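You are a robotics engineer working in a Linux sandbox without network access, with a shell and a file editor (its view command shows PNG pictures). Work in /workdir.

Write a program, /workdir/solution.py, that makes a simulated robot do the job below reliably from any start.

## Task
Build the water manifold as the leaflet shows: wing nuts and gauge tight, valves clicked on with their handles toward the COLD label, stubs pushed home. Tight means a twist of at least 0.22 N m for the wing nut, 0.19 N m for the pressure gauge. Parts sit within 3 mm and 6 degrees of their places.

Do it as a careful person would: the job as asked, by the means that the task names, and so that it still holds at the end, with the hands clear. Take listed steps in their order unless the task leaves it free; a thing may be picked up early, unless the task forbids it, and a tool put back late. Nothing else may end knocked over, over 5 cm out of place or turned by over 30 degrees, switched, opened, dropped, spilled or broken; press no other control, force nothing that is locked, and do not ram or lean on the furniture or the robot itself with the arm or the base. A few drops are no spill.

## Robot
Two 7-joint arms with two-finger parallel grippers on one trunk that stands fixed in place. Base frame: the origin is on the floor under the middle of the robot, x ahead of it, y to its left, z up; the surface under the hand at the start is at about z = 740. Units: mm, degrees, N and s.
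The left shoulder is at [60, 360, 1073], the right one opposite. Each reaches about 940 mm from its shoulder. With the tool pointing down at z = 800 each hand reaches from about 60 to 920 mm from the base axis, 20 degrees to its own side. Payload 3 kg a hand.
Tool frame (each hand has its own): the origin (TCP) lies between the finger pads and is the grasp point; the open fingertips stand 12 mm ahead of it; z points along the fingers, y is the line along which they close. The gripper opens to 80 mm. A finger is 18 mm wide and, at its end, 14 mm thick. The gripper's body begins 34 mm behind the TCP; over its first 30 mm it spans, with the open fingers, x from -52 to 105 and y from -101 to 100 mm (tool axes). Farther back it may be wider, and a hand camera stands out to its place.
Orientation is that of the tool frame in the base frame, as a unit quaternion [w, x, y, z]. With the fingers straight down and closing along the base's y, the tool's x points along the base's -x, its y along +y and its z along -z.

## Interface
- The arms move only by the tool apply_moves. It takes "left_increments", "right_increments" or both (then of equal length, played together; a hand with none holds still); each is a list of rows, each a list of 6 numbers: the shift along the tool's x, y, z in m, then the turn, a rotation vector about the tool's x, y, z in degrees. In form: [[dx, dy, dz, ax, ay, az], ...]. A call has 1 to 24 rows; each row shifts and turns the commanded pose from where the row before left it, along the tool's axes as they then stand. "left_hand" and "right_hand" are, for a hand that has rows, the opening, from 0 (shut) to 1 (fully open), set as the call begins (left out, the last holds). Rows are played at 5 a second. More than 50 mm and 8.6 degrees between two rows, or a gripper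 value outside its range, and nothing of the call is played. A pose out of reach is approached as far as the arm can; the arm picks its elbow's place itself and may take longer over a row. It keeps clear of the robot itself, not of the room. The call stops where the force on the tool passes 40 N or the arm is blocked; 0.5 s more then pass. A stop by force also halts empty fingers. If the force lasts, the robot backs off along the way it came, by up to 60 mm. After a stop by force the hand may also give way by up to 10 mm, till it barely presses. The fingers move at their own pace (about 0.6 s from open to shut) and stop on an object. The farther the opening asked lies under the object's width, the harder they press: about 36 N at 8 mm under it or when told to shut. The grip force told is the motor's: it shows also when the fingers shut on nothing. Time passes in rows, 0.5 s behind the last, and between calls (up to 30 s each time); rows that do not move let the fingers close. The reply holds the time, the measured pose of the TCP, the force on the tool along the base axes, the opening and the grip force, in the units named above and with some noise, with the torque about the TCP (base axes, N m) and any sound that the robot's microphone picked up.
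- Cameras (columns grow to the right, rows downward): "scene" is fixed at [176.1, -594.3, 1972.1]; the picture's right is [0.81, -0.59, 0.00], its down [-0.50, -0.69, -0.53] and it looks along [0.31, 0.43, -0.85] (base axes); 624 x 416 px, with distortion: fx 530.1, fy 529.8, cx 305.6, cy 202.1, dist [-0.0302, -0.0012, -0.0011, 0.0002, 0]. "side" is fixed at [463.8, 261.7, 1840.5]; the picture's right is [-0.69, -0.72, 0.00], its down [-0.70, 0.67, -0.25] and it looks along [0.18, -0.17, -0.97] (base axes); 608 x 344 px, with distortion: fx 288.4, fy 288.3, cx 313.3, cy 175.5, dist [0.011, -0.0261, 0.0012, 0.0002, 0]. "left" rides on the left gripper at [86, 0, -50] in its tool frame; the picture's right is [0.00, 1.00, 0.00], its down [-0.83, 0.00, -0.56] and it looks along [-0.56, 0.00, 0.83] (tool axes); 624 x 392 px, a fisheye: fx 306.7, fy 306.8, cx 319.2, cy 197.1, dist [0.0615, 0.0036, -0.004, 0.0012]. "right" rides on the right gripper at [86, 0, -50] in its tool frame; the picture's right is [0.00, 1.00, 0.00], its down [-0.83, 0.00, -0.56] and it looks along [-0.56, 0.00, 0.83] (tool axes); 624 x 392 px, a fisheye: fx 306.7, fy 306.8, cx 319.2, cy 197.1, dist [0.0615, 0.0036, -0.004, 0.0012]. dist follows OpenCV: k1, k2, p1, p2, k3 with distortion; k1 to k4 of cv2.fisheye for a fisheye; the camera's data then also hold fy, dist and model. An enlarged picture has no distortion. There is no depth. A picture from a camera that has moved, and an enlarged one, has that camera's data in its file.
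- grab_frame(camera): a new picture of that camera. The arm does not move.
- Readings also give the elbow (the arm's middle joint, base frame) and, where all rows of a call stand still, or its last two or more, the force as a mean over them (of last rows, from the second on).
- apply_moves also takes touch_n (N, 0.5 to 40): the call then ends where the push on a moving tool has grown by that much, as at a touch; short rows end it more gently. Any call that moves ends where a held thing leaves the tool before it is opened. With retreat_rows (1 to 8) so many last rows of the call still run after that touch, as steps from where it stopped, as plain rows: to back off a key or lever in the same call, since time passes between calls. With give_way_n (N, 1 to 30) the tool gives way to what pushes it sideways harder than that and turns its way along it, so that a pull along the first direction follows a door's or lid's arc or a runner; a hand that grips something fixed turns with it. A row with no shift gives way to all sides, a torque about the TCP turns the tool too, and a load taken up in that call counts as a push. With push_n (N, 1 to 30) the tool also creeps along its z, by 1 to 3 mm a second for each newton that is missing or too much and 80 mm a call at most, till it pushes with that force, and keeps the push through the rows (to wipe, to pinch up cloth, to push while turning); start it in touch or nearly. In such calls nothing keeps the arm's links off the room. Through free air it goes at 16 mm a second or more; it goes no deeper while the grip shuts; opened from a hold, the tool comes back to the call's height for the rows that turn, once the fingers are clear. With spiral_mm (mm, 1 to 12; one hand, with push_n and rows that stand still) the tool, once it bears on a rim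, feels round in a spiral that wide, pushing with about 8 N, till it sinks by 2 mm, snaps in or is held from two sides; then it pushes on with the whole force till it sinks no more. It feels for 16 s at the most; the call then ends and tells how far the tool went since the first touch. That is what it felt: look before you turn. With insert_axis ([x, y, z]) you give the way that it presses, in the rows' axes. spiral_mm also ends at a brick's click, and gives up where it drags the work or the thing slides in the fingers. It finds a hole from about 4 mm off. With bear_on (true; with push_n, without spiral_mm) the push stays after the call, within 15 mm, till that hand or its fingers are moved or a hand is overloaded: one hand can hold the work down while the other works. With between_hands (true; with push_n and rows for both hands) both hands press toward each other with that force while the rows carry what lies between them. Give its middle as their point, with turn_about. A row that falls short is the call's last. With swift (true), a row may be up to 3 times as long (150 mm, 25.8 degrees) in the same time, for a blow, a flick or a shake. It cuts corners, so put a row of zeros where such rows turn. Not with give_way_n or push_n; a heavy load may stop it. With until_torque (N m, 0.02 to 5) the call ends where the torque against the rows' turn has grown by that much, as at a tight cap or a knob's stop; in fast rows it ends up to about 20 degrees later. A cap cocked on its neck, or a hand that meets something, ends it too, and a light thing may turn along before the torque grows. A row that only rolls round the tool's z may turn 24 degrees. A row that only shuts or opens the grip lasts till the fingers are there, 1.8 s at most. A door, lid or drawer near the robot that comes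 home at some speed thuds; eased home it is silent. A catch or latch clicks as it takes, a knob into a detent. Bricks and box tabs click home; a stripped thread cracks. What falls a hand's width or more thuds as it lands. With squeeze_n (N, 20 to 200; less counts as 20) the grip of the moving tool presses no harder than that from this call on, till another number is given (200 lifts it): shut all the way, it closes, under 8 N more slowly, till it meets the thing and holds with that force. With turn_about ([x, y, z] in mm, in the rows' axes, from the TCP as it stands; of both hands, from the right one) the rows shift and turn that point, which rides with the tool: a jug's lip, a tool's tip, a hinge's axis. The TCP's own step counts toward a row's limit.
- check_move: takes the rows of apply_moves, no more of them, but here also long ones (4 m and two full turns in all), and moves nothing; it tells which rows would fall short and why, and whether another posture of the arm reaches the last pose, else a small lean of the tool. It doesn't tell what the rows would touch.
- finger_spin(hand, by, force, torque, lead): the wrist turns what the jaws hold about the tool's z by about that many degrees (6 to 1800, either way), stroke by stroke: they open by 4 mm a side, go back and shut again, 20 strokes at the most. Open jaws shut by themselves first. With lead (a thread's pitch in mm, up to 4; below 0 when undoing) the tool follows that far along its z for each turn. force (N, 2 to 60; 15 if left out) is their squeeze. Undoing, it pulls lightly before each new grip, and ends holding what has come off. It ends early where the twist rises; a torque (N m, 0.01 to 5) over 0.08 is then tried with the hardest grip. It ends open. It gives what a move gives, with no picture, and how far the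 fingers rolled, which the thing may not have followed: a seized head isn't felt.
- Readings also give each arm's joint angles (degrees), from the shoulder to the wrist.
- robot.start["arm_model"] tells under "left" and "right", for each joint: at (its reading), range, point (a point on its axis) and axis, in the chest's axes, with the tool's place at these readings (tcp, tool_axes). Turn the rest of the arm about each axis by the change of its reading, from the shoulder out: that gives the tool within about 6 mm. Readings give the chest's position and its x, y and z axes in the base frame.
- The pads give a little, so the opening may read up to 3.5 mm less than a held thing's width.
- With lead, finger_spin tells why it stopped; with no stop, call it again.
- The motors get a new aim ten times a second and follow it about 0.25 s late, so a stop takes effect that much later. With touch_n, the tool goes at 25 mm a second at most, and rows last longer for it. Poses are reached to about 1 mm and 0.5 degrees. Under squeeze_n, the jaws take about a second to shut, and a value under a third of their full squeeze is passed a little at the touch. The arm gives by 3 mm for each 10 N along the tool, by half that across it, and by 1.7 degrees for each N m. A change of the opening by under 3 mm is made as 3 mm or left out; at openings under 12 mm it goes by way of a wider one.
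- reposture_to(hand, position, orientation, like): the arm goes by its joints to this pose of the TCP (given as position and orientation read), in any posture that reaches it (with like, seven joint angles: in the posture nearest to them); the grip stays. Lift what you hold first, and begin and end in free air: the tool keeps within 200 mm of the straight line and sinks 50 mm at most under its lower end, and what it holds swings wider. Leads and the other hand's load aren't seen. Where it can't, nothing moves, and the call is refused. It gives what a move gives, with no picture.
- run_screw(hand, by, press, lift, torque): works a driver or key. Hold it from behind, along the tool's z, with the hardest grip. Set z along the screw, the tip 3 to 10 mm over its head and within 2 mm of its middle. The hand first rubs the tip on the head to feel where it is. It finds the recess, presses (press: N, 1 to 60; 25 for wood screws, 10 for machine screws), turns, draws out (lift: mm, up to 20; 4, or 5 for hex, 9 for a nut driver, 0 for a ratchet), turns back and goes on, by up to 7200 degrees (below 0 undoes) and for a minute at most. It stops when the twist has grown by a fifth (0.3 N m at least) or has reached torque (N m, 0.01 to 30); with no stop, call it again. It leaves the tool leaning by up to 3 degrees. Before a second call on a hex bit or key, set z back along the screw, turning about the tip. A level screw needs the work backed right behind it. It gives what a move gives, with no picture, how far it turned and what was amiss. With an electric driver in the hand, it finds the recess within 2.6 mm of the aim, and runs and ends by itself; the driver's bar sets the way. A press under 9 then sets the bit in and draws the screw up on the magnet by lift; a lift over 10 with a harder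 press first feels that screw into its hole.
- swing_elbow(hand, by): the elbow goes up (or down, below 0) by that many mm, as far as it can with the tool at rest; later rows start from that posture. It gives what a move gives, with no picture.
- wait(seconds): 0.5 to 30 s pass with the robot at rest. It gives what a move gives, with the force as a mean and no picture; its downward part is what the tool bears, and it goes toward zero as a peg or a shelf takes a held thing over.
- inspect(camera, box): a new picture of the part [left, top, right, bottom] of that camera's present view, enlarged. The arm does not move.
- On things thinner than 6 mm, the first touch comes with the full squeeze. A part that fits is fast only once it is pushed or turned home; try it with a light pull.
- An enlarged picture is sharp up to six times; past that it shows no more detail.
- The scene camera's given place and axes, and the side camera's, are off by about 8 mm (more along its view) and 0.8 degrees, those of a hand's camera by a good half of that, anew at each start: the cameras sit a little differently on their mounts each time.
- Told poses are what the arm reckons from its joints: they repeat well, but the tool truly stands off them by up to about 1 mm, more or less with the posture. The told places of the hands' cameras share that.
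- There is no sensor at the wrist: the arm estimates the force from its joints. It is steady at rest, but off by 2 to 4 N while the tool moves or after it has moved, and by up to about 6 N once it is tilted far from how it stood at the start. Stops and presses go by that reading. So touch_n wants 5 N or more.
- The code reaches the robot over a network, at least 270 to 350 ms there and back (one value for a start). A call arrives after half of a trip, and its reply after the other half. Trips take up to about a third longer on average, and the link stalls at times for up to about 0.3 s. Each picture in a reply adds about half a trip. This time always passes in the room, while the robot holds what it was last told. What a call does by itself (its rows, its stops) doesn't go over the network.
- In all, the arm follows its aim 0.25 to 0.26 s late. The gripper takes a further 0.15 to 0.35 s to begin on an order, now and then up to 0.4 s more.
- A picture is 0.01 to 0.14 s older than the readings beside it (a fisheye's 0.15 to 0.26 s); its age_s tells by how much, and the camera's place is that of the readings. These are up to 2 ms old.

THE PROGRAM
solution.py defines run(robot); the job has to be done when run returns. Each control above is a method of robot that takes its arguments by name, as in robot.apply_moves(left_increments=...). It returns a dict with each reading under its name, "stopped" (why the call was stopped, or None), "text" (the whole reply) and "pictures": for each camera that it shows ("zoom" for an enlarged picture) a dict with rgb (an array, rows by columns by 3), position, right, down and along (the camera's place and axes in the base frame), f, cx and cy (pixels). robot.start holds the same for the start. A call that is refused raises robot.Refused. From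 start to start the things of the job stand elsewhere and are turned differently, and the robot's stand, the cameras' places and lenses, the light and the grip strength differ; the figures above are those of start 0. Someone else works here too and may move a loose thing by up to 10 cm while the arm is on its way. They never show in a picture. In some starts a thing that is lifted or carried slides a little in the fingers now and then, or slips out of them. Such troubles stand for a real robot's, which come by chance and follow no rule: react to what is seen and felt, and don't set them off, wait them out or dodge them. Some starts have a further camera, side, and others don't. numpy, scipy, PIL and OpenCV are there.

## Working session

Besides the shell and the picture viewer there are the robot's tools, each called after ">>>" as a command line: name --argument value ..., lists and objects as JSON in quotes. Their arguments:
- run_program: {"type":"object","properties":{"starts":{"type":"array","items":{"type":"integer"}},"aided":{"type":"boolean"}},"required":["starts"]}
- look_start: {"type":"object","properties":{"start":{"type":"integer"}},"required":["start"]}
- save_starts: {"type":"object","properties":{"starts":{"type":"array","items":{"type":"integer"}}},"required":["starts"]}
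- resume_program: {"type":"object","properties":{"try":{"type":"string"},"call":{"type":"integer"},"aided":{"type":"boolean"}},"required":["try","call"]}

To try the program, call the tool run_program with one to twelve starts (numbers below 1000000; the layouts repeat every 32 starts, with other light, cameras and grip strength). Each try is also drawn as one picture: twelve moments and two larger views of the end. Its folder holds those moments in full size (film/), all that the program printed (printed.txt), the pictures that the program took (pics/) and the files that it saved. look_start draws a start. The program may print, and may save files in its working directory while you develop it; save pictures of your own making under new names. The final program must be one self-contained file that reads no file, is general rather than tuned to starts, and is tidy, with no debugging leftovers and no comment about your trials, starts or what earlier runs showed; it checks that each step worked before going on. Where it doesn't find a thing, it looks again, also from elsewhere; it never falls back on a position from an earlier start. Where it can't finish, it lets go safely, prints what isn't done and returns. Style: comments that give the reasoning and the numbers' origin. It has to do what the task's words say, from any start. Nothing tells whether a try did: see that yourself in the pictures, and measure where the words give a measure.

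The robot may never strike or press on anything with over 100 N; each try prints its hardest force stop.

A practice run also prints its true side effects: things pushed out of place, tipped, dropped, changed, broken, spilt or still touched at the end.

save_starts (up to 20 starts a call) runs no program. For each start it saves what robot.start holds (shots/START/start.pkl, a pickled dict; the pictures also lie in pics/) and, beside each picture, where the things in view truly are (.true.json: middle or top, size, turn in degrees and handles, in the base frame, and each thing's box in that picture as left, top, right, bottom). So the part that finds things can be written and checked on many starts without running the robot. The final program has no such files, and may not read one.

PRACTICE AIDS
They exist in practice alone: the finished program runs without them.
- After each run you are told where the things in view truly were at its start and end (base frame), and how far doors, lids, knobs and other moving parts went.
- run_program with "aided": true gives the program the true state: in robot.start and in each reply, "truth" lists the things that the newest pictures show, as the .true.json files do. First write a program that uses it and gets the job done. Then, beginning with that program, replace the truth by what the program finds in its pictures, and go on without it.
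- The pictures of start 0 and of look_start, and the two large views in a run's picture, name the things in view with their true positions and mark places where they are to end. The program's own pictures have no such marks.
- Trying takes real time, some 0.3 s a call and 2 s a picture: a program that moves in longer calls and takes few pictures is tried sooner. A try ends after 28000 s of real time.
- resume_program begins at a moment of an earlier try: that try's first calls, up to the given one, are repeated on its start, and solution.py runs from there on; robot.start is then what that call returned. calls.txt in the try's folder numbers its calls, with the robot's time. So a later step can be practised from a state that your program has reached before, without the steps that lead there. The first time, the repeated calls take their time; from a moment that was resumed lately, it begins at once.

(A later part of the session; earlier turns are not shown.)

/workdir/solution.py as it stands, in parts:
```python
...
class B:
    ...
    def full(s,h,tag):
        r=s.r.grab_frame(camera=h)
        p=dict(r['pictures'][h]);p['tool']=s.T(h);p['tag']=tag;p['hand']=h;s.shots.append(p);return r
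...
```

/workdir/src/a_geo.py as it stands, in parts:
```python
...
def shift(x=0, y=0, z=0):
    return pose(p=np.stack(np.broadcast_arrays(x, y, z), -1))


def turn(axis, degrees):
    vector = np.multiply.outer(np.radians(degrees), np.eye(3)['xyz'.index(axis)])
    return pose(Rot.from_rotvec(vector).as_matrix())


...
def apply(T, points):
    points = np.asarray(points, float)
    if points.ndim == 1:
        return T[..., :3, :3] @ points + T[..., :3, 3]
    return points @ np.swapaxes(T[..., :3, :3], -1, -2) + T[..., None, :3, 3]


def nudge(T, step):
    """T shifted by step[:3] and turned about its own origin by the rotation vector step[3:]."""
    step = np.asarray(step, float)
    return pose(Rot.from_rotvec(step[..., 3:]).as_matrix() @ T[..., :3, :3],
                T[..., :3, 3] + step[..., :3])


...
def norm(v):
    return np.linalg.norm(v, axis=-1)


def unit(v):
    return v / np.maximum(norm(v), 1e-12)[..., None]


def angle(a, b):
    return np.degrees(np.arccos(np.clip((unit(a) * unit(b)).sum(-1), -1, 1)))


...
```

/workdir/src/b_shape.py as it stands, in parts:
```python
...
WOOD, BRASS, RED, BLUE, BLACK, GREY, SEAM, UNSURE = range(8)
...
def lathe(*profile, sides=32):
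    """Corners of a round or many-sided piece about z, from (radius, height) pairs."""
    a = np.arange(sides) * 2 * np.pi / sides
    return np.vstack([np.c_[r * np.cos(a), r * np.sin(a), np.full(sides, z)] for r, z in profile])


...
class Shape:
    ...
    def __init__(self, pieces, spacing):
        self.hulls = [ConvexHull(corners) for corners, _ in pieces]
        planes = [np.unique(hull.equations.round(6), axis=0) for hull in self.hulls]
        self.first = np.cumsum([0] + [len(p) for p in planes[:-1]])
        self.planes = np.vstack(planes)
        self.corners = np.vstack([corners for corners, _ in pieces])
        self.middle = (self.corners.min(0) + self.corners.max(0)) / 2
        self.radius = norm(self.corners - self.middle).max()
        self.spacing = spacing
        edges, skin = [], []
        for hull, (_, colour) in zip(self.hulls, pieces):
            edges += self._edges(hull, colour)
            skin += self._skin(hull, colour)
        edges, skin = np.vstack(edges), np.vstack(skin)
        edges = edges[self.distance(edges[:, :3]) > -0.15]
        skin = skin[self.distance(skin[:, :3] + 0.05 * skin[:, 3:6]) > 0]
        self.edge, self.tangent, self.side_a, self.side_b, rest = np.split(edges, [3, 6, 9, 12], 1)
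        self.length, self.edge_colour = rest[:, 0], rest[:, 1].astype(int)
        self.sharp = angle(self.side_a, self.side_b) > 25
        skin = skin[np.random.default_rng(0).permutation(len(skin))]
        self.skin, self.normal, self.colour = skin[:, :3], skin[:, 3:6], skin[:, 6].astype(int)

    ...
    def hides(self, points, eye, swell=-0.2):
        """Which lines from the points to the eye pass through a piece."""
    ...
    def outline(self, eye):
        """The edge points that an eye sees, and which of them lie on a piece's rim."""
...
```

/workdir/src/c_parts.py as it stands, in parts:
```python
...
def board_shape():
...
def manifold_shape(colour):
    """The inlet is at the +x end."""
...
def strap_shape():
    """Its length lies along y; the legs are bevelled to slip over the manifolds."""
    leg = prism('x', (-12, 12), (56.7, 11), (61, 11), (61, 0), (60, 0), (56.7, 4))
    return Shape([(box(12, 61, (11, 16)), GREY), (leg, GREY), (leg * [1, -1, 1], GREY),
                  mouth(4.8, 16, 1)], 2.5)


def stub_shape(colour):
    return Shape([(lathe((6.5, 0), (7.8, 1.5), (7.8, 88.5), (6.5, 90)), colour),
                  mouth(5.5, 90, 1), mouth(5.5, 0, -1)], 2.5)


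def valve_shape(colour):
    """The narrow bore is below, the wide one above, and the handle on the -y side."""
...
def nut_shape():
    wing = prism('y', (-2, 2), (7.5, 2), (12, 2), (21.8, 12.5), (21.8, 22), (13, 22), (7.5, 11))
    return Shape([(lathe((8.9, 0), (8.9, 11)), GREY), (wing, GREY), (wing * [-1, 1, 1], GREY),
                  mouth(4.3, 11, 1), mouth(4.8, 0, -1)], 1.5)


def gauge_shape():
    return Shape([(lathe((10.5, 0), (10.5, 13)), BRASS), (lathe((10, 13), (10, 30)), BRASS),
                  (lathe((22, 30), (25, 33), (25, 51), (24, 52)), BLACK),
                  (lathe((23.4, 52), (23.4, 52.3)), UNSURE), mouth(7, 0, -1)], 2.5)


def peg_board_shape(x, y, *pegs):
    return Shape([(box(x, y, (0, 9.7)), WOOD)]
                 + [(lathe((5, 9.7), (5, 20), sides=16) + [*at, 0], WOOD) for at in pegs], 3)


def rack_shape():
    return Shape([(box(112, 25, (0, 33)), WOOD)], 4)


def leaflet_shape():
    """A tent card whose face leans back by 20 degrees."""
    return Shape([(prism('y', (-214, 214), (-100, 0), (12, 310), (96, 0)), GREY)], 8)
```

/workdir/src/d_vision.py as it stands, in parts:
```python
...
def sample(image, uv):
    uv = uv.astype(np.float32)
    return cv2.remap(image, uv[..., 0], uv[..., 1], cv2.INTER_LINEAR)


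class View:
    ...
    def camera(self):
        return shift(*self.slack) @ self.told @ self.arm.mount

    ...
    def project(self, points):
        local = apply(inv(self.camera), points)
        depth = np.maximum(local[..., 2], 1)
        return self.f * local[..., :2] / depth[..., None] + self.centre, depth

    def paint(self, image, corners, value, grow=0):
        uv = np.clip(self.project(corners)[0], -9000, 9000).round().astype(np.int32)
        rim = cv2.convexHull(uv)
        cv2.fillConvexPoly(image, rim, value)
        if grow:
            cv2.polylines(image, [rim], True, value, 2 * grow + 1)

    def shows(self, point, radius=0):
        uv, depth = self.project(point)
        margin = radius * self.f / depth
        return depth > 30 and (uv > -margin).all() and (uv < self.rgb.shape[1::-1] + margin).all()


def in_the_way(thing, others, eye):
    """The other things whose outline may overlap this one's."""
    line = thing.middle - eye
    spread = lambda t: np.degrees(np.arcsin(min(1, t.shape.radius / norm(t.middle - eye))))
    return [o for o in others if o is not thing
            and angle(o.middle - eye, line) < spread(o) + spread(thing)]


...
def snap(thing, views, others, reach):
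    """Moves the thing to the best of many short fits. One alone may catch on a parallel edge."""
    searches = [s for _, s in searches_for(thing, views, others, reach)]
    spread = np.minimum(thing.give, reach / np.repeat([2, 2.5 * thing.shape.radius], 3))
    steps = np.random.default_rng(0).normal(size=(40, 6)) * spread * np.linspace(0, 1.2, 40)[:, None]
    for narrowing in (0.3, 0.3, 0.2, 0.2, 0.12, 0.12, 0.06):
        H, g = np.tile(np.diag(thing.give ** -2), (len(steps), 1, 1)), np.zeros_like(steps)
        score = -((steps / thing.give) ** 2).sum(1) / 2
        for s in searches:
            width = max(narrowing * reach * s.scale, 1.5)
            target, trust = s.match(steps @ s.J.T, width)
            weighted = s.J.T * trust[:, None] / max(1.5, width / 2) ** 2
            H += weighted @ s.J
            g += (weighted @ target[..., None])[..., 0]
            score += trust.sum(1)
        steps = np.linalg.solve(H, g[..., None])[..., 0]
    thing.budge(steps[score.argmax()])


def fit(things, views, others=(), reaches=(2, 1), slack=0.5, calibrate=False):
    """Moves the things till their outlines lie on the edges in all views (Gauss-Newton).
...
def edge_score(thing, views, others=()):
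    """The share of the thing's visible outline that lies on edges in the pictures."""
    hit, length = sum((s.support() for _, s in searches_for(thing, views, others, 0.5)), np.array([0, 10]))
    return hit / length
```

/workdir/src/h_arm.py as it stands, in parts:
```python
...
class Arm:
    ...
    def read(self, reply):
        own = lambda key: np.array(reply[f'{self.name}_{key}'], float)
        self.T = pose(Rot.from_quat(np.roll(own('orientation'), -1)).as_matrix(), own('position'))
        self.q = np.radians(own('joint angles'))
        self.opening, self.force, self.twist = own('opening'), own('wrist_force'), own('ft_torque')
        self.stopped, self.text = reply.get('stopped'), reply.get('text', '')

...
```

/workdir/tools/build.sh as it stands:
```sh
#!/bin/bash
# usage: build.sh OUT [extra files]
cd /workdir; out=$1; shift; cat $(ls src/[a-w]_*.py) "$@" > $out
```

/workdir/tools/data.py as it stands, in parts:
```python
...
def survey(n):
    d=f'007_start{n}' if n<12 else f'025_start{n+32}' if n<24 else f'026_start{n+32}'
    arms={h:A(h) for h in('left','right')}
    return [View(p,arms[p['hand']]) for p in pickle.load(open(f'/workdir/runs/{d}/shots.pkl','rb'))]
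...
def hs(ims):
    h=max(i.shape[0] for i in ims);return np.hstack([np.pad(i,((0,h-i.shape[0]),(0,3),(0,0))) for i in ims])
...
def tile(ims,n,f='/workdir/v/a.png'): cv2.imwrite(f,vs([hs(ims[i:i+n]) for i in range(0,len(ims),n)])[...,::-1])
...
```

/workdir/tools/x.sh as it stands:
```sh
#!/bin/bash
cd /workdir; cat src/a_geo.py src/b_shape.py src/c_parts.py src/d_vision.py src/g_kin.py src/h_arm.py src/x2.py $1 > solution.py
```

View /workdir/v/a.png

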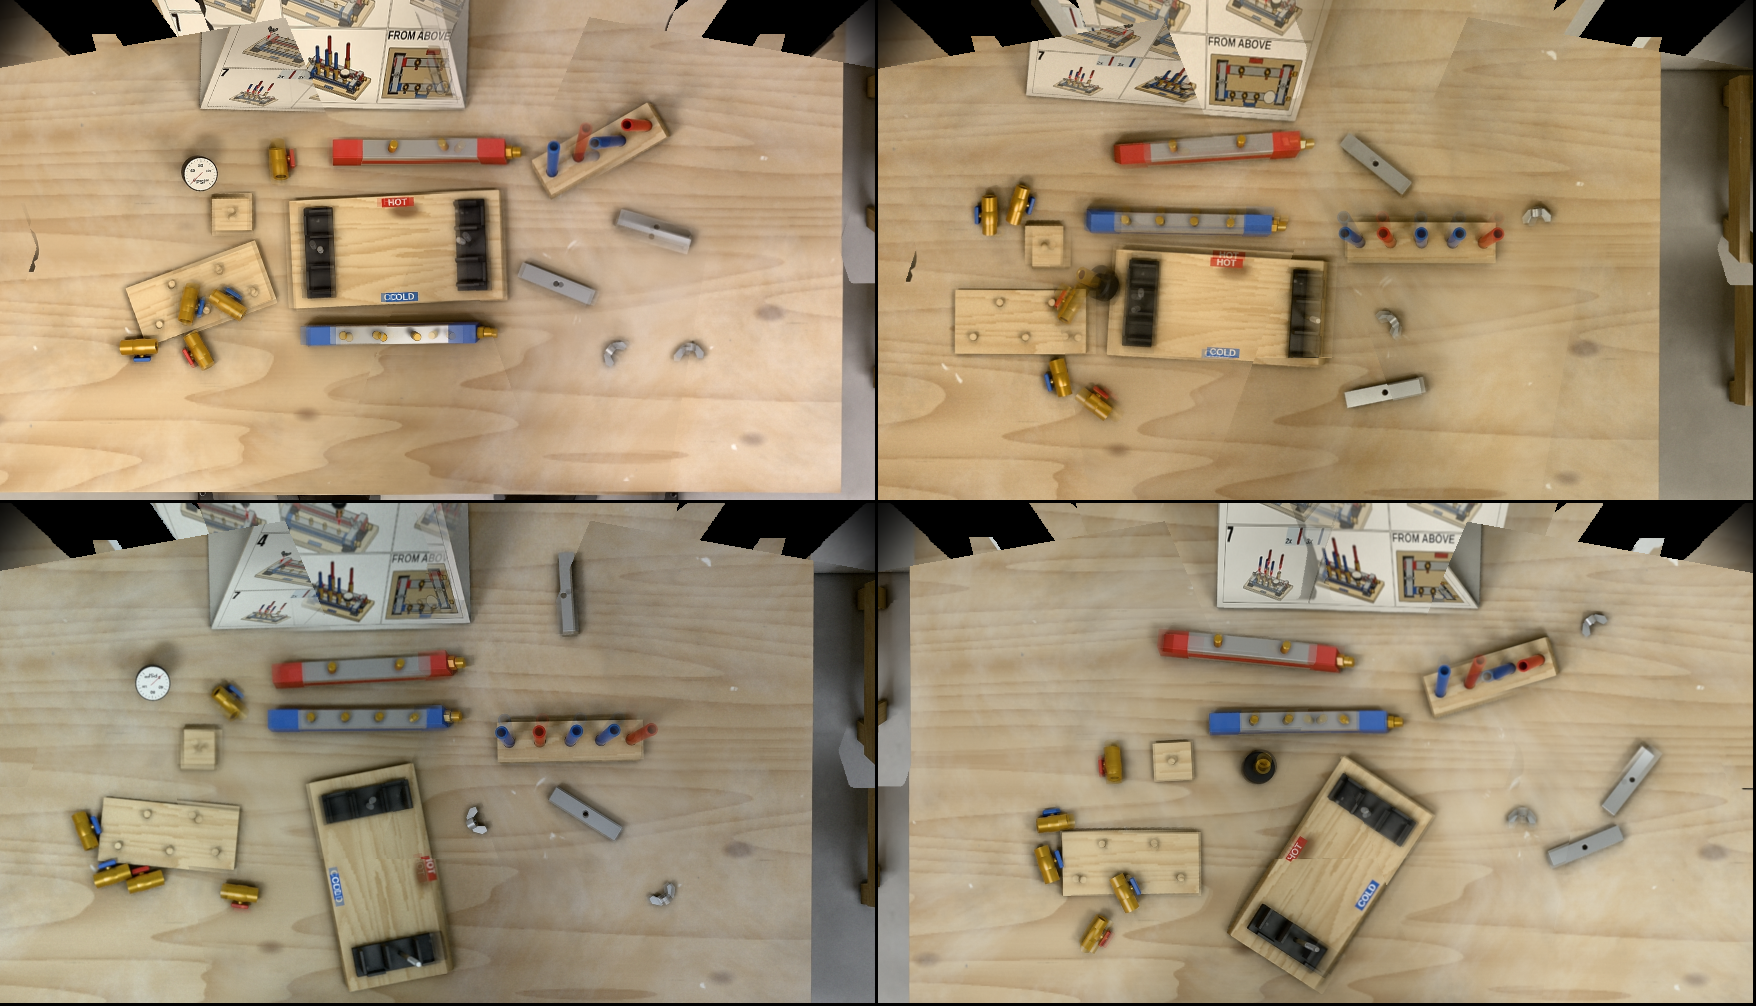

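```bash
cd /tmp; for f in e5 e8 e10 e11 e12; do echo "#### $f"; cat $f.py; done
```

```text
#### e5
def tq(arm,tag): print('   ',tag,'p',arm.T[:3,3],'yaw %.0f'%heading(arm.T[:3,0]),'F',arm.force,'Mz',arm.twist[2],'open',arm.opening,(arm.stopped or '')[:190],*re.findall(r'(?:sound|heard).*',arm.text))
def run(robot):
    L,R=setup(robot);R.wood=L.wood=(0.2,0.25)
    R.rest(opening=56);R.rest(2);R.aim=R.T
    base=shift(679.9,-55.9,824)@turn('z',-90)@DOWN@turn('z',180)@turn('z',180)
    print(six(R.T,base@turn('z',180)))
    if abs(six(R.T,base@turn('z',180))[5])>20: base=base@turn('z',180)
    R.move(base@turn('z',180))
    for k in range(18):
        R.play([[0,0,0,0,0,-22.5]]*8);R.rest(opening=0);o=R.opening;m=R.twist[2]
        ok=R.play([[0,0,.000625/12,0,0,15]]*12,until_torque=.2);tq(R,'%.1f %.2f turn'%(o,m))
        if not ok:
            R.rest(3);tq(R,'rest');break
        R.rest(opening=56)
#### e8
def tq(arm,tag): print(tag,arm.T[:3,3],'yaw %.1f'%heading(arm.T[:3,0]),'Mz',arm.twist[2],'o',arm.opening,(arm.stopped or '')[:60],*re.findall(r'(?:sound|heard).*',arm.text))
def run(robot):
    L,R=setup(robot);R.wood=L.wood=(0.2,0.25)
    A=R
    A.rest(opening=56);A.move(shift(z=4)@A.aim);tq(A,'up');A.play([[0,0,0,0,0,-22.5]]*8);tq(A,'back')
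    for k in range(5):
        A.rest(opening=0);tq(A,'shut');m=[];bad=0
        for i in range(18):
            A.play([[0,0,.000625/18,0,0,10]]);m.append([A.twist[2],six(A.aim,A.T)[5],A.T[2,3],A.opening])
            if re.findall(r'(?:sound|heard).*',A.text): tq(A,'snd')
            if A.twist[2]>.4: bad+=1
            if bad>=4 or A.stopped: break
        print(np.array(m).T)
        A.rest(opening=56);tq(A,'open')
        if bad: break
        A.play([[0,0,0,0,0,-22.5]]*8);tq(A,'back')
#### e10
def run(robot):
    L,R=setup(robot);R.wood=L.wood=(0.2,0.25)
    board,cold,hot=assembly();sc=[board,cold];shots=[]
    vs=valve_shape(RED);val=Th(vs,np.eye(4))
    G=inv(shift(800,253.7,762.4)@pose(L.T[:3,:3]))@shift(819.5,250.4,753)@turn('z',185)@turn('y',90)@turn('z',0)@shift(z=-28)
    v=L.picture(apply(L.T@G,[0,0,28]),50);Ts=np.array([v.tool@G@turn('z',r) for r in range(0,360,6)]);G=inv(v.tool)@Ts[like(vs,Ts,v).argmax()]
    G,D=inhand(L,val,G,[],'valve',50);print(G)
    P=shift(470,290,740)@turn('z',heading((turn('y',90)@L.aim@G)[:3,0]));tool=shift(*P[:3,3])@turn('y',-5)@shift(*-P[:3,3])@P@inv(G);tool=shift(z=1)@tool
    print('tilt',angle(tool[:3,2],-UP),'cam',apply(tool,[105,0,-55]))
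    L.move(shift(z=180)@tool,shift(z=15)@tool);tq(L,'over');lower(L,tool,'stand',over=2);L.rest(opening=56);L.move(shift(z=90)@L.aim)
    val.T=P;val.give=np.array([10,10,.5,.002,.002,.3])
    goal=board.T@shift(-75,-LANE,24+PORT_TOP)
    g=min((shift(z=50)@turn('z',a)@DOWN for a in(0,180)),key=lambda g:(goal@g)[0,0])
    L.move(shift(z=80)@val.T@g);G=pick(L,val,val.T@g,26,'valve2')
    L.move(shift(z=130)@L.aim);L.move(shift(z=70)@goal@g);L.move(shift(z=15)@goal@g)
    G,D=inhand(L,val,G,sc,'valve2',60);goal=board.T@shift(-75,-LANE,24+PORT_TOP);print('port top tool z',(goal@inv(G)@D)[2,3])
    L.move(shift(z=3)@goal@inv(G)@D,stride=5);L.rest();pushdown(L,30,1.5,33,'valve push')
    L.rest(opening=45);L.move(shift(z=50)@L.aim);val.T=shift(z=-13)@goal;val.give=np.array([2,2,5,.02,.02,.1]);see(L,val,sc,'valve_done');print('valve at',apply(inv(board.T),val.T[:3,3]));sc.append(val)
    L.move(shift(z=100)@L.aim)
    # gauge
    ga=Th(gauge_shape(),shift(814.4,388.8,740),(10,10,.5,.002,.002,.002));g=shift(z=45)@DOWN
    rep(L,shift(z=100)@ga.T@g);G=pick(L,ga,ga.T@g,52,'gauge')
    goal=shift(*apply(board.T,[GAUGE_PORT,-LANE,24+PORT_TOP]))@turn('z',90)
    L.move(shift(z=150)@L.aim);rep(L,shift(z=90)@goal@g);L.move(shift(z=15)@goal@g)
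    G,D=inhand(L,ga,G,sc,'gauge',60);goal=shift(*apply(board.T,[GAUGE_PORT,-LANE,24+PORT_TOP]))@turn('z',heading(ga.T[:3,0]));print('port top tool z',(goal@inv(G)@D)[2,3],np.degrees(L.q))
    L.move(shift(z=3)@goal@inv(G)@D,stride=5);L.rest();pushdown(L,14,1.5,6,'gauge push')
    print('gauge end')
#### e11
def run(robot):
    L,R=setup(robot);R.wood=L.wood=(0.2,0.25)
    board,cold,hot=assembly();sc=[board,cold];A=L
    A.rest(opening=60);A.aim=A.T;z0=A.T[2,3];tq(A,'open')
    for k in range(9):
        A.play([[0,0,0,0,0,-24]]*10);A.rest(opening=0)
        ok=A.play([[0,0,.00134/24,0,0,15]]*16,until_torque=.3);tq(A,'turn')
        if not ok:
            m=[]
            for i in range(16):
                A.play([[0,0,0,0,0,4]]);m.append([A.twist[2],six(A.aim,A.T)[5]])
                if odd(A): print(i,odd(A))
                if A.twist[2]>1: break
            print(np.array(m).T)
            if max(a for a,b in m)>.3: A.rest(opening=60);tq(A,'open');break
        A.rest(opening=60)
    A.move(shift(z=50)@A.aim)
    ga=Th(gauge_shape(),shift(*apply(board.T,[GAUGE_PORT,-LANE,54])),(2,2,5,.02,.02,.002));see(A,ga,sc,'gauge_done');print(apply(inv(board.T),ga.T[:3,3]))
    A.move(shift(z=100)@A.aim);rep(A,shift(350,520,1050)@DOWN);A=R
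    val=Th(valve_shape(RED),board.T@shift(-74.5,-41.5,52),(2,2,1,.02,.02,.1))
    st=Th(stub_shape(BLUE),shift(791,-182,748),(5,5,.5,.01,.01,.002));g=shift(z=84)@turn('z',-60)@DOWN
    rep(A,shift(z=100)@st.T@g);G=pick(A,st,st.T@g,18,'stub')
    goal=shift(*apply(val.T,[0,0,56]))@turn('z',60)
    A.move(shift(z=150)@A.aim,shift(z=60)@goal@g,shift(z=12)@goal@g)
    G,D=inhand(A,st,G,sc+[val],'stub',250);goal=shift(*apply(val.T,[0,0,56]))@turn('z',heading(st.T[:3,0]));print('valve top tool z',(goal@inv(G)@D)[2,3],val.T[:3,3])
    A.move(shift(z=3)@goal@inv(G)@D,stride=5);A.rest();pushdown(A,24,2,33,'stub push')
    A.move(A.T);pushdown(A,5,-1.5,8,'pull');A.rest(opening=30);A.move(shift(z=40)@A.aim)
    st.T=shift(z=-18)@goal;st.give=np.array([2,2,6,.02,.02,.002]);see(A,st,sc+[val],'stub_done');print(apply(inv(board.T),st.T[:3,3]))
#### e12
def run(robot):
    L,R=setup(robot);R.wood=L.wood=(0.2,0.25)
    board,cold,hot=assembly();sc=[board,cold];A=L
    pushdown(A,9,2.2,28,'valve push');A.move(shift(z=-1)@A.T);tq(A,'relax');pushdown(A,4,-2,3.5,'pull');A.rest(opening=45);tq(A,'open');A.move(shift(z=150)@A.aim,shift(450,450,1000)@pose(A.aim[:3,:3]));A=R
    val=Th(valve_shape(RED),board.T@shift(-74.5,-41.5,52),(2,2,1,.02,.02,.1))
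    st=Th(stub_shape(RED),shift(814,-222,748),(5,5,.5,.01,.01,.002));g=shift(z=84)@turn('z',-60)@DOWN
    rep(A,shift(z=60)@st.T@g);G=pick(A,st,st.T@g,18,'stub')
    goal=shift(*apply(val.T,[0,0,56]))@turn('z',60)
    A.move(shift(z=150)@A.aim,shift(z=60)@goal@g,shift(z=12)@goal@g);tq(A,'over')
    G,D=inhand(A,st,G,sc+[val],'stub',250);goal=shift(*apply(val.T,[0,0,56]))@turn('z',heading(st.T[:3,0]));print('valve top tool z',(goal@inv(G)@D)[2,3],val.T[:3,3])
    A.move(shift(z=3)@goal@inv(G)@D,shift(z=-14)@goal@inv(G)@D,stride=4);pushdown(A,10,2.5,28,'stub push')
    A.move(shift(z=-1)@A.T);tq(A,'relax');pushdown(A,4,-2,3.5,'pull');A.rest(opening=30);tq(A,'open');A.move(shift(z=22)@A.T);A.rest(opening=0);pushdown(A,14,2.5,36,'top push')
```

```bash
cd /workdir; cat runs/024_start0/printed.txt | head -60; cat runs/024_start0/calls.txt | tail -12; python3 - <<'E'
import pickle
s=pickle.load(open('shots/0/start.pkl','rb'))
import pprint; pprint.pprint(s['arm_model']['left'],width=170,compact=True)
E
```

```text
valve push
[[843.9 841.7 839.5 837.3 835.1 832.9 830.7]
 [844.9 844.9 844.8 844.8 844.9 844.8 843.9]
 [  0.6   5.6  10.5  14.8  21.4  25.4  28.4]]
relax [629.4 138.4 844. ] yaw 92.8 F [-1.8 -0.5  1.7] Mz 0.09 o 22.7
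pull
[[844.9 846.9 848.9 850.9]
 [844.4 846.5 848.3 850.6]
 [ -1.9  -2.7  -3.1  -2.6]]
open [629.3 138.5 850.6] yaw 92.8 F [-2.4 -0.4 -1.6] Mz -0.27 o 44.5
stub seen [ 0.85 -0.61  1.82 -1.42 -0.82  0.  ] score 0.66
stub down p [ 813.9 -221.1  833.8] F [ 1.3  3.2 -0.6] M [-0.45  0.06  0.08] open 29.8
stub shut p [ 813.9 -220.9  833.9] F [ 1.6  2.9 -0.3] M [-0.42  0.09  0.1 ] open 15.0
over [630.1 139.5 944.3] yaw 179.8 F [-0.3  3.4 -0.5] Mz -0.02 o 15.0
stub slid (tool axes) [ 2.35 -0.56  0.99  0.42  1.41  1.5 ] score 0.74 aim-told [0.36 0.83 0.67]
valve top tool z 932.0561861691161 [629.77 139.94 791.7 ]
stub push
[[915.6 913.1 910.6 908.1 905.6 903.1 900.6 898.1 895.6 893.1]
 [915.8 913.9 913.8 913.8 913.7 913.7 913.5 913.5 913.4 913.3]
 [ -0.5   1.5   5.3   9.5  12.7  16.5  19.5  23.1  26.7  30.4]]
relax [630.9 140.6 913.6] yaw 180.0 F [1.2 0.1 1.6] Mz 0.0 o 15.0
pull
[[914.3 916.3 918.3 920.3]
 [914.1 916.4 918.4 920.5]
 [  0.3  -0.9  -1.4   0.2]]
open [631.4 141.  920.3] yaw -179.9 F [0.3 1.4 0.3] Mz -0.13 o 30.1
top push
[[939.8 937.3 934.8 932.3 929.8 927.3 924.8 922.3 919.8 917.3 914.8 912.3 909.8 907.3]
 [939.6 937.2 934.6 932.3 930.7 930.7 930.7 930.7 930.8 930.6 930.7 930.6 930.6 930.9]
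 [ -1.8  -1.4   0.4   0.3   2.    5.7  10.   13.3  16.6  19.9  23.9  26.4  31.3  34.1]]
125 185.3 s apply_moves
126 186.4 s apply_moves
127 187.5 s apply_moves
128 188.5 s apply_moves
129 189.6 s apply_moves
130 190.7 s apply_moves
131 191.7 s apply_moves
132 192.8 s apply_moves
133 193.8 s apply_moves
134 194.9 s apply_moves
135 196.0 s apply_moves
136 197.0 s apply_moves
{'at': [16.0, -12.22, 6.23, 131.63, 1.49, 60.56, 21.29],
 'axis': [[0.0, 0.0, -1.0], [0.2756, 0.9613, 0.0], [0.2035, -0.0583, -0.9773], [0.376, 0.9264, 0.023], [-0.8109, 0.3169, 0.4919], [0.3642, 0.9313, 0.0004],
          [0.0003, -0.0005, 1.0]],
 'point': [[60.0, 360.0, 0.0], [60.0, 360.0, 0.0], [-4.3, 378.4, 308.8], [70.3, 347.7, 326.2], [418.7, 209.3, 209.1], [418.7, 209.3, 209.1], [500.6, 177.3, 102.1]],
 'range': [[-164.0, 164.0], [-99.0, 99.0], [-164.0, 164.0], [6.0, 174.0], [-164.0, 164.0], [-33.0, 179.0], [-209.0, 119.0]],
 'slides': [False, False, False, False, False, False, False],
 'tcp': [500.6, 177.3, 2.1],
 'tool_axes': [[-1.0, 0.0011, 0.0003], [0.0011, 1.0, 0.0005], [-0.0003, 0.0005, -1.0]]}
```

```bash
cd /workdir; python3 - <<'E'
import re
s=open('src/b_shape.py').read()
s=s.replace("""        self.hulls = [ConvexHull(corners) for corners, _ in pieces]
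""","""        self.pieces = pieces
        self.hulls = [ConvexHull(corners) for corners, _ in pieces]
""")
open('src/b_shape.py','w').write(s)
s=open('src/d_vision.py').read()
old=s[s.index("    spread = np.minimum(thing.give"):s.index("    for narrowing in (0.3, 0.3, 0.2")]
new='''    # The starts are spread so that the outline moves by about half the reach in each of them.
    motion = np.vstack([s.J / s.scale for s in searches] + [np.zeros((1, 6))])
    narrowness = np.diag(thing.give ** -2) + motion.T @ motion / len(motion) / (reach / 3) ** 2
    steps = np.random.default_rng(0).normal(size=(40, 6)) @ np.linalg.inv(np.linalg.cholesky(narrowness))
    steps *= np.linspace(0, 1.2, 40)[:, None]
'''
s=s.replace(old,new)
open('src/d_vision.py','w').write(s)
E
cat > src/e_things.py <<'E'


# ---------------------------------------------------------------------------------------------
# Kinds of things: how they can lie, and where the fingers can pinch them
# ---------------------------------------------------------------------------------------------

TABLE = 740
ROUND = range(0, 360, 15)


class Pinch:
    """A point between two faces that lie width apart along the y of frame. A round one can be
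    pinched from any side about the frame's z. The cost says how little it is liked."""

    def __init__(self, frame, width, cost=0, sides=(0, 180)):
        self.frame, self.width, self.cost, self.sides = frame, width, cost, sides


class Kind:
    """twins: the turns after which it looks the same; doubles: those after which it nearly does."""

    def __init__(self, name, shape, rests=(np.eye(4),), pinches=(), twins=(0,), doubles=(), lifts=(0,)):
        self.name, self.shape, self.pinches, self.lifts = name, shape, pinches, lifts
        self.twins, self.doubles = turn('z', twins), doubles
        self.round = twins is ROUND
        self.rests = [self.grounded(rest @ shift(*-shape.middle), 0) for rest in rests]

    def grounded(self, T, level):
        return shift(z=level - apply(T, self.shape.corners)[..., 2].min(-1)) @ T


def manifold_kind(name, colour):
    bar = [Pinch(shift(x, 0, 14) @ turn('x', roll), BAR, abs(x) / 40)
           for x in (0, -25, 25, -50, 50) for roll in (0, 90)]
    ports = [Pinch(shift(x, 0, 35) @ turn('z', 90), 12.4, 2 + abs(x) / 40) for x in PORTS[colour]]
    return Kind(name, manifold_shape(colour), turn('x', [0, 90, -90]), bar + ports,
                doubles=[turn('z', 180)])


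def valve_kind(name, colour):
    # Lying, it rolls till the handle touches, 112 degrees from upright, unless something stops it.
    lying = [turn('x', roll) @ turn('y', 90) @ turn('z', 90) for roll in (112, 60, 0)]
    body = [Pinch(shift(z=z), 24, cost, ROUND)
            for z, cost in ((5, 1), (12, 1), (28, 0.5), (44, 0.2), (48, 0), (52, 0.4))]
    ends = Pinch(shift(z=28) @ turn('x', 90), 56, 1.5)
    return Kind(name, valve_shape(colour), [np.eye(4), *lying], body + [ends],
                doubles=[shift(z=56) @ turn('y', 180)], lifts=(0, 10))


def stub_kind(name, colour):
    return Kind(name, stub_shape(colour), turn('y', [0, 90]),
                [Pinch(shift(z=z), 15.6, cost, ROUND) for z, cost in ((8, 0), (45, 1), (82, 0))],
                ROUND, lifts=(0, 8))


BOARD = Kind('board', board_shape())
MANIFOLD = {BLUE: manifold_kind('cold manifold', BLUE), RED: manifold_kind('hot manifold', RED)}
VALVE = {BLUE: valve_kind('blue valve', BLUE), RED: valve_kind('red valve', RED)}
STUB = {BLUE: stub_kind('blue stub', BLUE), RED: stub_kind('red stub', RED)}
STRAP = Kind('strap', strap_shape(), turn('y', [0, 90, 180]),
             [Pinch(shift(0, y, 13.5) @ turn('z', 90), 24, abs(y) / 40) for y in (0, -20, 20, -40, 40)],
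             (0, 180))
NUT = Kind('wing nut', nut_shape(), turn('x', [0, 90, 180]),
           [Pinch(shift(z=8), 17.8), Pinch(shift(z=17) @ turn('z', 90), 43.6, 0.5),
            Pinch(shift(z=5.5) @ turn('x', 90), 11, 2)], (0, 180))
GAUGE = Kind('gauge', gauge_shape(), turn('y', [0, 180, 66, 90]),
             [Pinch(shift(z=43), 50, 0, ROUND), Pinch(shift(z=7), 21, 1, ROUND),
              Pinch(shift(z=18), 20, 1, ROUND)], ROUND, lifts=(0, 10))
LEAFLET = Kind('leaflet', leaflet_shape())
RACK = Kind('rack', rack_shape(), twins=(0, 180))
PEG_BOARDS = [Kind('peg board', peg_board_shape(110, 50, (-80, 26), (0, 26), (80, 26), (-40, -26), (40, -26))),
              Kind('gauge stand', peg_board_shape(30, 30, (0, 0)), twins=(0, 90, 180, 270))]

# How far a thing may be from where it is believed to be: mm along, and radians about, the base axes.
LOOSE = np.array([10, 10, 6, 0.4, 0.4, 0.4])
FLAT = np.array([10, 10, 0.3, 0.002, 0.002, 0.3])


class Thing:
    def __init__(self, kind, T, give=LOOSE):
        self.kind, self.shape, self.T, self.give = kind, kind.shape, T, give

    @property
    def middle(self):
        return apply(self.T, self.shape.middle)

    def budge(self, step):
        self.T = nudge(self.T @ shift(*self.shape.middle), step) @ shift(*-self.shape.middle)
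E
cat > src/f_search.py <<'E'


# ---------------------------------------------------------------------------------------------
# Finding things whose place is not known
# ---------------------------------------------------------------------------------------------

CELL, LAYER, LAYERS = 5, 8, 13


class Evidence:
    """A grid over the bench that holds, for each colour, the share of views that see it there.
    On a real surface all views agree. What the known things account for is left out."""

    def __init__(self, views, known, low, high):
        self.x, self.y = (np.arange(a, b, CELL) for a, b in zip(low, high))
        self.share = np.zeros((SEAM + 1, LAYERS, len(self.x), len(self.y)), np.float32)
        weights = np.full(self.share.shape[1:], 0.02, np.float32)
        for view in views:
            maps = view.maps[:SEAM + 1].copy()
            for thing in known:
                if view.shows(thing.middle, thing.shape.radius):
                    for corners, colour in thing.shape.pieces:
                        for c in {colour, SEAM} - {WOOD, UNSURE}:
                            view.paint(maps[c], apply(thing.T, corners), 0, 3)
            blur = CELL / 3 * view.f / (view.camera[2, 3] - TABLE)
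            maps = [cv2.GaussianBlur(m, (0, 0), blur) for m in maps]
            for k in range(LAYERS):
                points = np.stack(np.broadcast_arrays(self.x[:, None], self.y, TABLE + LAYER * k), -1)
                uv, depth = view.project(points)
                weight = sample(view.free, uv) * unit(view.camera[:3, 3] - points)[..., 2] ** 2
                weights[k] += weight
                for c, m in enumerate(maps):
                    self.share[c, k] += weight * sample(m, uv)
        self.share /= weights

    def sweep(self, kind):
        """Poses of a kind of thing, from those that the colours bear out best."""
        pad = int(kind.shape.radius / CELL) + 4
        share = np.pad(self.share, ((0, 0), (0, 0), (pad, pad), (pad, pad)))
        nx, ny = self.share.shape[2:]
        step = min(15, np.degrees(1.6 * CELL / kind.shape.radius))
        poses, scores = [], []
        for rest, lift in itertools.product(kind.rests, kind.lifts):
            points, colours, weights = probes(kind.shape, rest)
            repeat = 360 / len(kind.twins) if abs(rest[2, 2]) > 0.99 else 360
            for yaw in np.arange(0, repeat, step):
                T = shift(z=lift) @ turn('z', yaw)
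                cells = (apply(T, points) / [CELL, CELL, LAYER]).round().astype(int) + [pad, pad, 0]
                score = np.zeros((nx, ny), np.float32)
                for (i, j, k), c, w in zip(cells, colours, weights):
                    cv2.scaleAdd(share[c, min(k, LAYERS - 1), i:i + nx, j:j + ny], w, score, score)
                poses.append(T @ rest)
                scores.append(score)
        scores = np.array(scores)
        best = scores.max(0)
        peaks = np.argwhere((best == cv2.dilate(best, np.ones((7, 7)))) & (best > 0.2))
        for i, j in sorted(peaks, key=lambda peak: -best[tuple(peak)]):
            near = scores[:, max(i - 2, 0):i + 3, max(j - 2, 0):j + 3]
            ranked = np.argsort(-near.max((1, 2)))[:40]
            spots = [np.unravel_index(near[n].argmax(), near[n].shape) for n in ranked]
            yield best[i, j], [shift(self.x[max(i - 2, 0) + a], self.y[max(j - 2, 0) + b], TABLE) @ poses[n]
                   for n, (a, b) in zip(ranked, spots)]


def probes(shape, rest):
    """Points at which a resting shape shows its colours from above, each colour counting the same,
    and points on a ring round it at which it must not. Bare wood shows only by its edges."""
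    sky = rest[2, :3] * 1e4
    colours = sorted(set(shape.colour) - {WOOD, UNSURE})
    if not colours:
        points = apply(rest, shape.edge[shape.outline(sky)[0]])
        points = points[np.random.default_rng(0).permutation(len(points))[:80]]
        colours, groups = [SEAM], [points]
    else:
        seen = (shape.normal @ rest[2, :3] > -0.1) & ~shape.hides(shape.skin + 0.5 * shape.normal, sky)
        points = apply(rest, shape.skin - 1.5 * shape.normal)
        seen &= points[:, 2] < LAYER * LAYERS
        groups = [points[seen & (shape.colour == c)][:48 // len(colours)] for c in colours]
    rows = [np.c_[g, np.tile([c, 1 / len(g) / len(groups)], (len(g), 1))] for c, g in zip(colours, groups) if len(g)]
    rim = apply(rest, shape.corners)[:, :2]
    rim = np.vstack([rim + 7 * lathe((1, 0), sides=8)[k, :2] for k in range(8)])
    rim = rim[np.r_[ConvexHull(rim).vertices, ConvexHull(rim).vertices[0]]]
    along = np.r_[0, np.cumsum(norm(np.diff(rim, axis=0)))]
    ring = np.transpose([np.interp(np.arange(24) / 24 * along[-1], along, c) for c in rim.T])
    inner = np.vstack(rows)
    nearest = inner[cKDTree(inner[:, :2]).query(ring)[1]]
    rows = np.vstack([inner, np.c_[ring, nearest[:, 2:4], np.full(24, -1 / 24)]])
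    return rows[:, :3], rows[:, 3].astype(int), rows[:, 4]


def likeness(thing, views, others=()):
    """The share of the thing's visible skin that has the right colour in the pictures."""
    shape, shares = thing.shape, []
    for colour in set(shape.colour) - {UNSURE}:
        chosen = np.flatnonzero(shape.colour == colour)[:120]
        points, right, total = apply(thing.T, shape.skin[chosen]), 0, 0
        for view in views:
            if view.shows(thing.middle, shape.radius):
                eye, uv = view.camera[:3, 3], view.project(points)[0][None]
                weight = (unit(eye - points) * (shape.normal[chosen] @ thing.T[:3, :3].T)).sum(1)
                weight = np.maximum(weight, 0) * sample(view.free, uv)[0]
                for other in [thing, *in_the_way(thing, others, eye)]:
                    into = inv(other.T)
                    weight *= ~other.shape.hides(apply(into, points), apply(into, eye))
                right, total = right + weight @ sample(view.maps[colour], uv)[0], total + weight.sum()
        # A colour of which hardly anything is in sight says little either way.
        shares.append((right + 0.5) / (total + 1))
    return np.mean(shares)


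def ground(thing):
    """Sets a thing that very nearly rests flat on the bench exactly so; tells whether it did."""
    for rest in thing.kind.rests:
        for twin in thing.kind.twins:
            up = (thing.T @ twin)[:3, :3] @ rest[2, :3]
            if angle(up, UP) < 6:
                level = Thing(thing.kind, thing.T)
                level.budge(np.r_[0, 0, 0, np.cross(up, UP)])
                level.T = thing.kind.grounded(level.T, TABLE)
                if abs(level.middle[2] - thing.middle[2]) < 2.5:
                    thing.T, thing.give = level.T, FLAT
                    return True
    return False


def settle(kind, starts, views, others, give=LOOSE, reach=8):
    """The best fit of a kind of thing from these starting poses, and how good it is."""
    def refined(T, reaches):
        thing = Thing(kind, T, give)
        for r in reaches:
            snap(thing, views, others, r)
        fit([thing], views, others, (1.5,), slack=0.001)
        return edge_score(thing, views, others) * likeness(thing, views, others) ** 0.5, thing

    score, thing = max((refined(T, (reach, 4)) for T in starts), key=lambda found: found[0])
    rivals = [refined(thing.T @ double, (6, 3)) for double in kind.doubles]
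    return max([(score, thing), *rivals], key=lambda found: found[0])


def distinct(kind, poses, count):
    """The first few of the poses that differ clearly from each other."""
    kept = []
    for T in poses:
        marks = apply(T @ kind.twins, kind.shape.skin[:30])
        if all(norm(marks - apply(K, kind.shape.skin[:30])).max(1).min() > 12 for K in kept):
            kept.append(T)
    return kept[:count]
E
cat > /tmp/s1.py <<'E'
exec(open('/workdir/tools/data.py').read())
for n in map(int,sys.argv[1:]):
    t0=time.time();V=survey(n);t1=time.time()
    E=Evidence(V,[],(250,-750),(1200,750));print(n,'views %.1f evidence %.1f'%(t1-t0,time.time()-t1))
    for kind in [BOARD,*MANIFOLD.values(),LEAFLET,GAUGE,STRAP,*STUB.values(),*VALVE.values(),NUT,RACK,*PEG_BOARDS]:
        t=time.time();c=list(itertools.islice(E.sweep(kind),6))
        print(' ',kind.name,'%.1fs'%(time.time()-t),*['%.2f(%d,%d)'%(s,*apply(p[0],kind.shape.middle)[:2]) for s,p in c])
E
time python3 /tmp/s1.py 0
```

```text
0 views 0.6 evidence 1.3
  board 0.3s 0.55(675,70) 0.37(890,170) 0.36(585,130) 0.36(585,-115) 0.35(795,-20) 0.35(765,-130)
  cold manifold 0.6s 0.45(540,60) 0.30(270,605) 0.30(270,580) 0.30(270,635) 0.30(270,680) 0.30(270,535)
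  hot manifold 0.4s 0.38(830,20) 0.31(540,60) 0.29(830,115) 0.27(505,500) 0.26(530,350) 0.25(650,385)
  leaflet 0.3s 0.49(345,535) 0.48(345,560) 0.42(340,595) 0.41(460,645) 0.41(345,475) 0.39(345,445)
  gauge 0.2s 0.41(585,415) 0.40(520,480) 0.39(530,375) 0.38(595,335) 0.37(270,130) 0.36(815,265)
  strap 0.1s 0.57(545,105) 0.57(545,65) 0.56(310,745) 0.56(625,-195) 0.55(365,740) 0.54(430,735)
  blue stub 0.1s 0.41(545,195) 0.39(835,-260) 0.38(790,-180) 0.37(550,-35) 0.35(855,-300) 0.32(910,-330)
  red stub 0.1s 0.54(880,-340) 0.40(810,-220) 0.38(820,-85) 0.36(820,135) 0.32(850,-235) 0.30(815,0)
  blue valve 0.3s 0.54(590,395) 0.50(540,195) 0.49(600,335) 0.48(545,-50) 0.47(520,480) 0.39(865,-275)
  red valve 0.3s 0.51(520,390) 0.50(820,-95) 0.50(820,250) 0.50(840,149) 0.38(885,-355) 0.36(885,-330)
  wing nut 0.1s 0.62(335,740) 0.61(360,740) 0.59(270,85) 0.57(460,740) 0.56(270,735) 0.52(260,400)
  rack 0.1s 0.31(280,-205) 0.30(280,-275) 0.28(820,-660) 0.28(280,-250) 0.28(865,-660) 0.28(330,-210)
  peg board 0.1s 0.33(675,-60) 0.32(655,190) 0.29(700,-60) 0.28(950,40) 0.27(660,330) 0.26(675,235)
  gauge stand 0.0s 0.26(560,450) 0.26(1095,350) 0.26(1080,315) 0.25(745,-30) 0.24(735,190) 0.24(930,160)
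real	0m6.518s
user	0m5.246s
sys	0m0.805s
```

```bash
cd /workdir; cat >> tools/data.py <<'E'
PAL=np.array([[200,170,120],[255,220,0],[255,0,0],[0,60,255],[0,0,0],[160,200,200],[0,160,0]],float)
def classes(m): return np.clip(np.tensordot(np.moveaxis(m[:6],0,-1),PAL[:6],1)*(1-m[6][...,None]*.8)+m[6][...,None]*PAL[6]*.8,0,255).astype(np.uint8)
E
cat > /tmp/s2.py <<'E'
exec(open('/workdir/tools/data.py').read())
V=survey(0);E=Evidence(V,[],(250,-750),(1200,750))
tile([cv2.resize(classes(E.share[:,k])[::-1,::-1],None,fx=3,fy=3,interpolation=0) for k in (1,3)]+[hs([classes(V[i].maps)[::1,::1],V[i].rgb])[:, :900] for i in (1,2)],2)
E
python3 /tmp/s2.py
```

```text
(no output)
```

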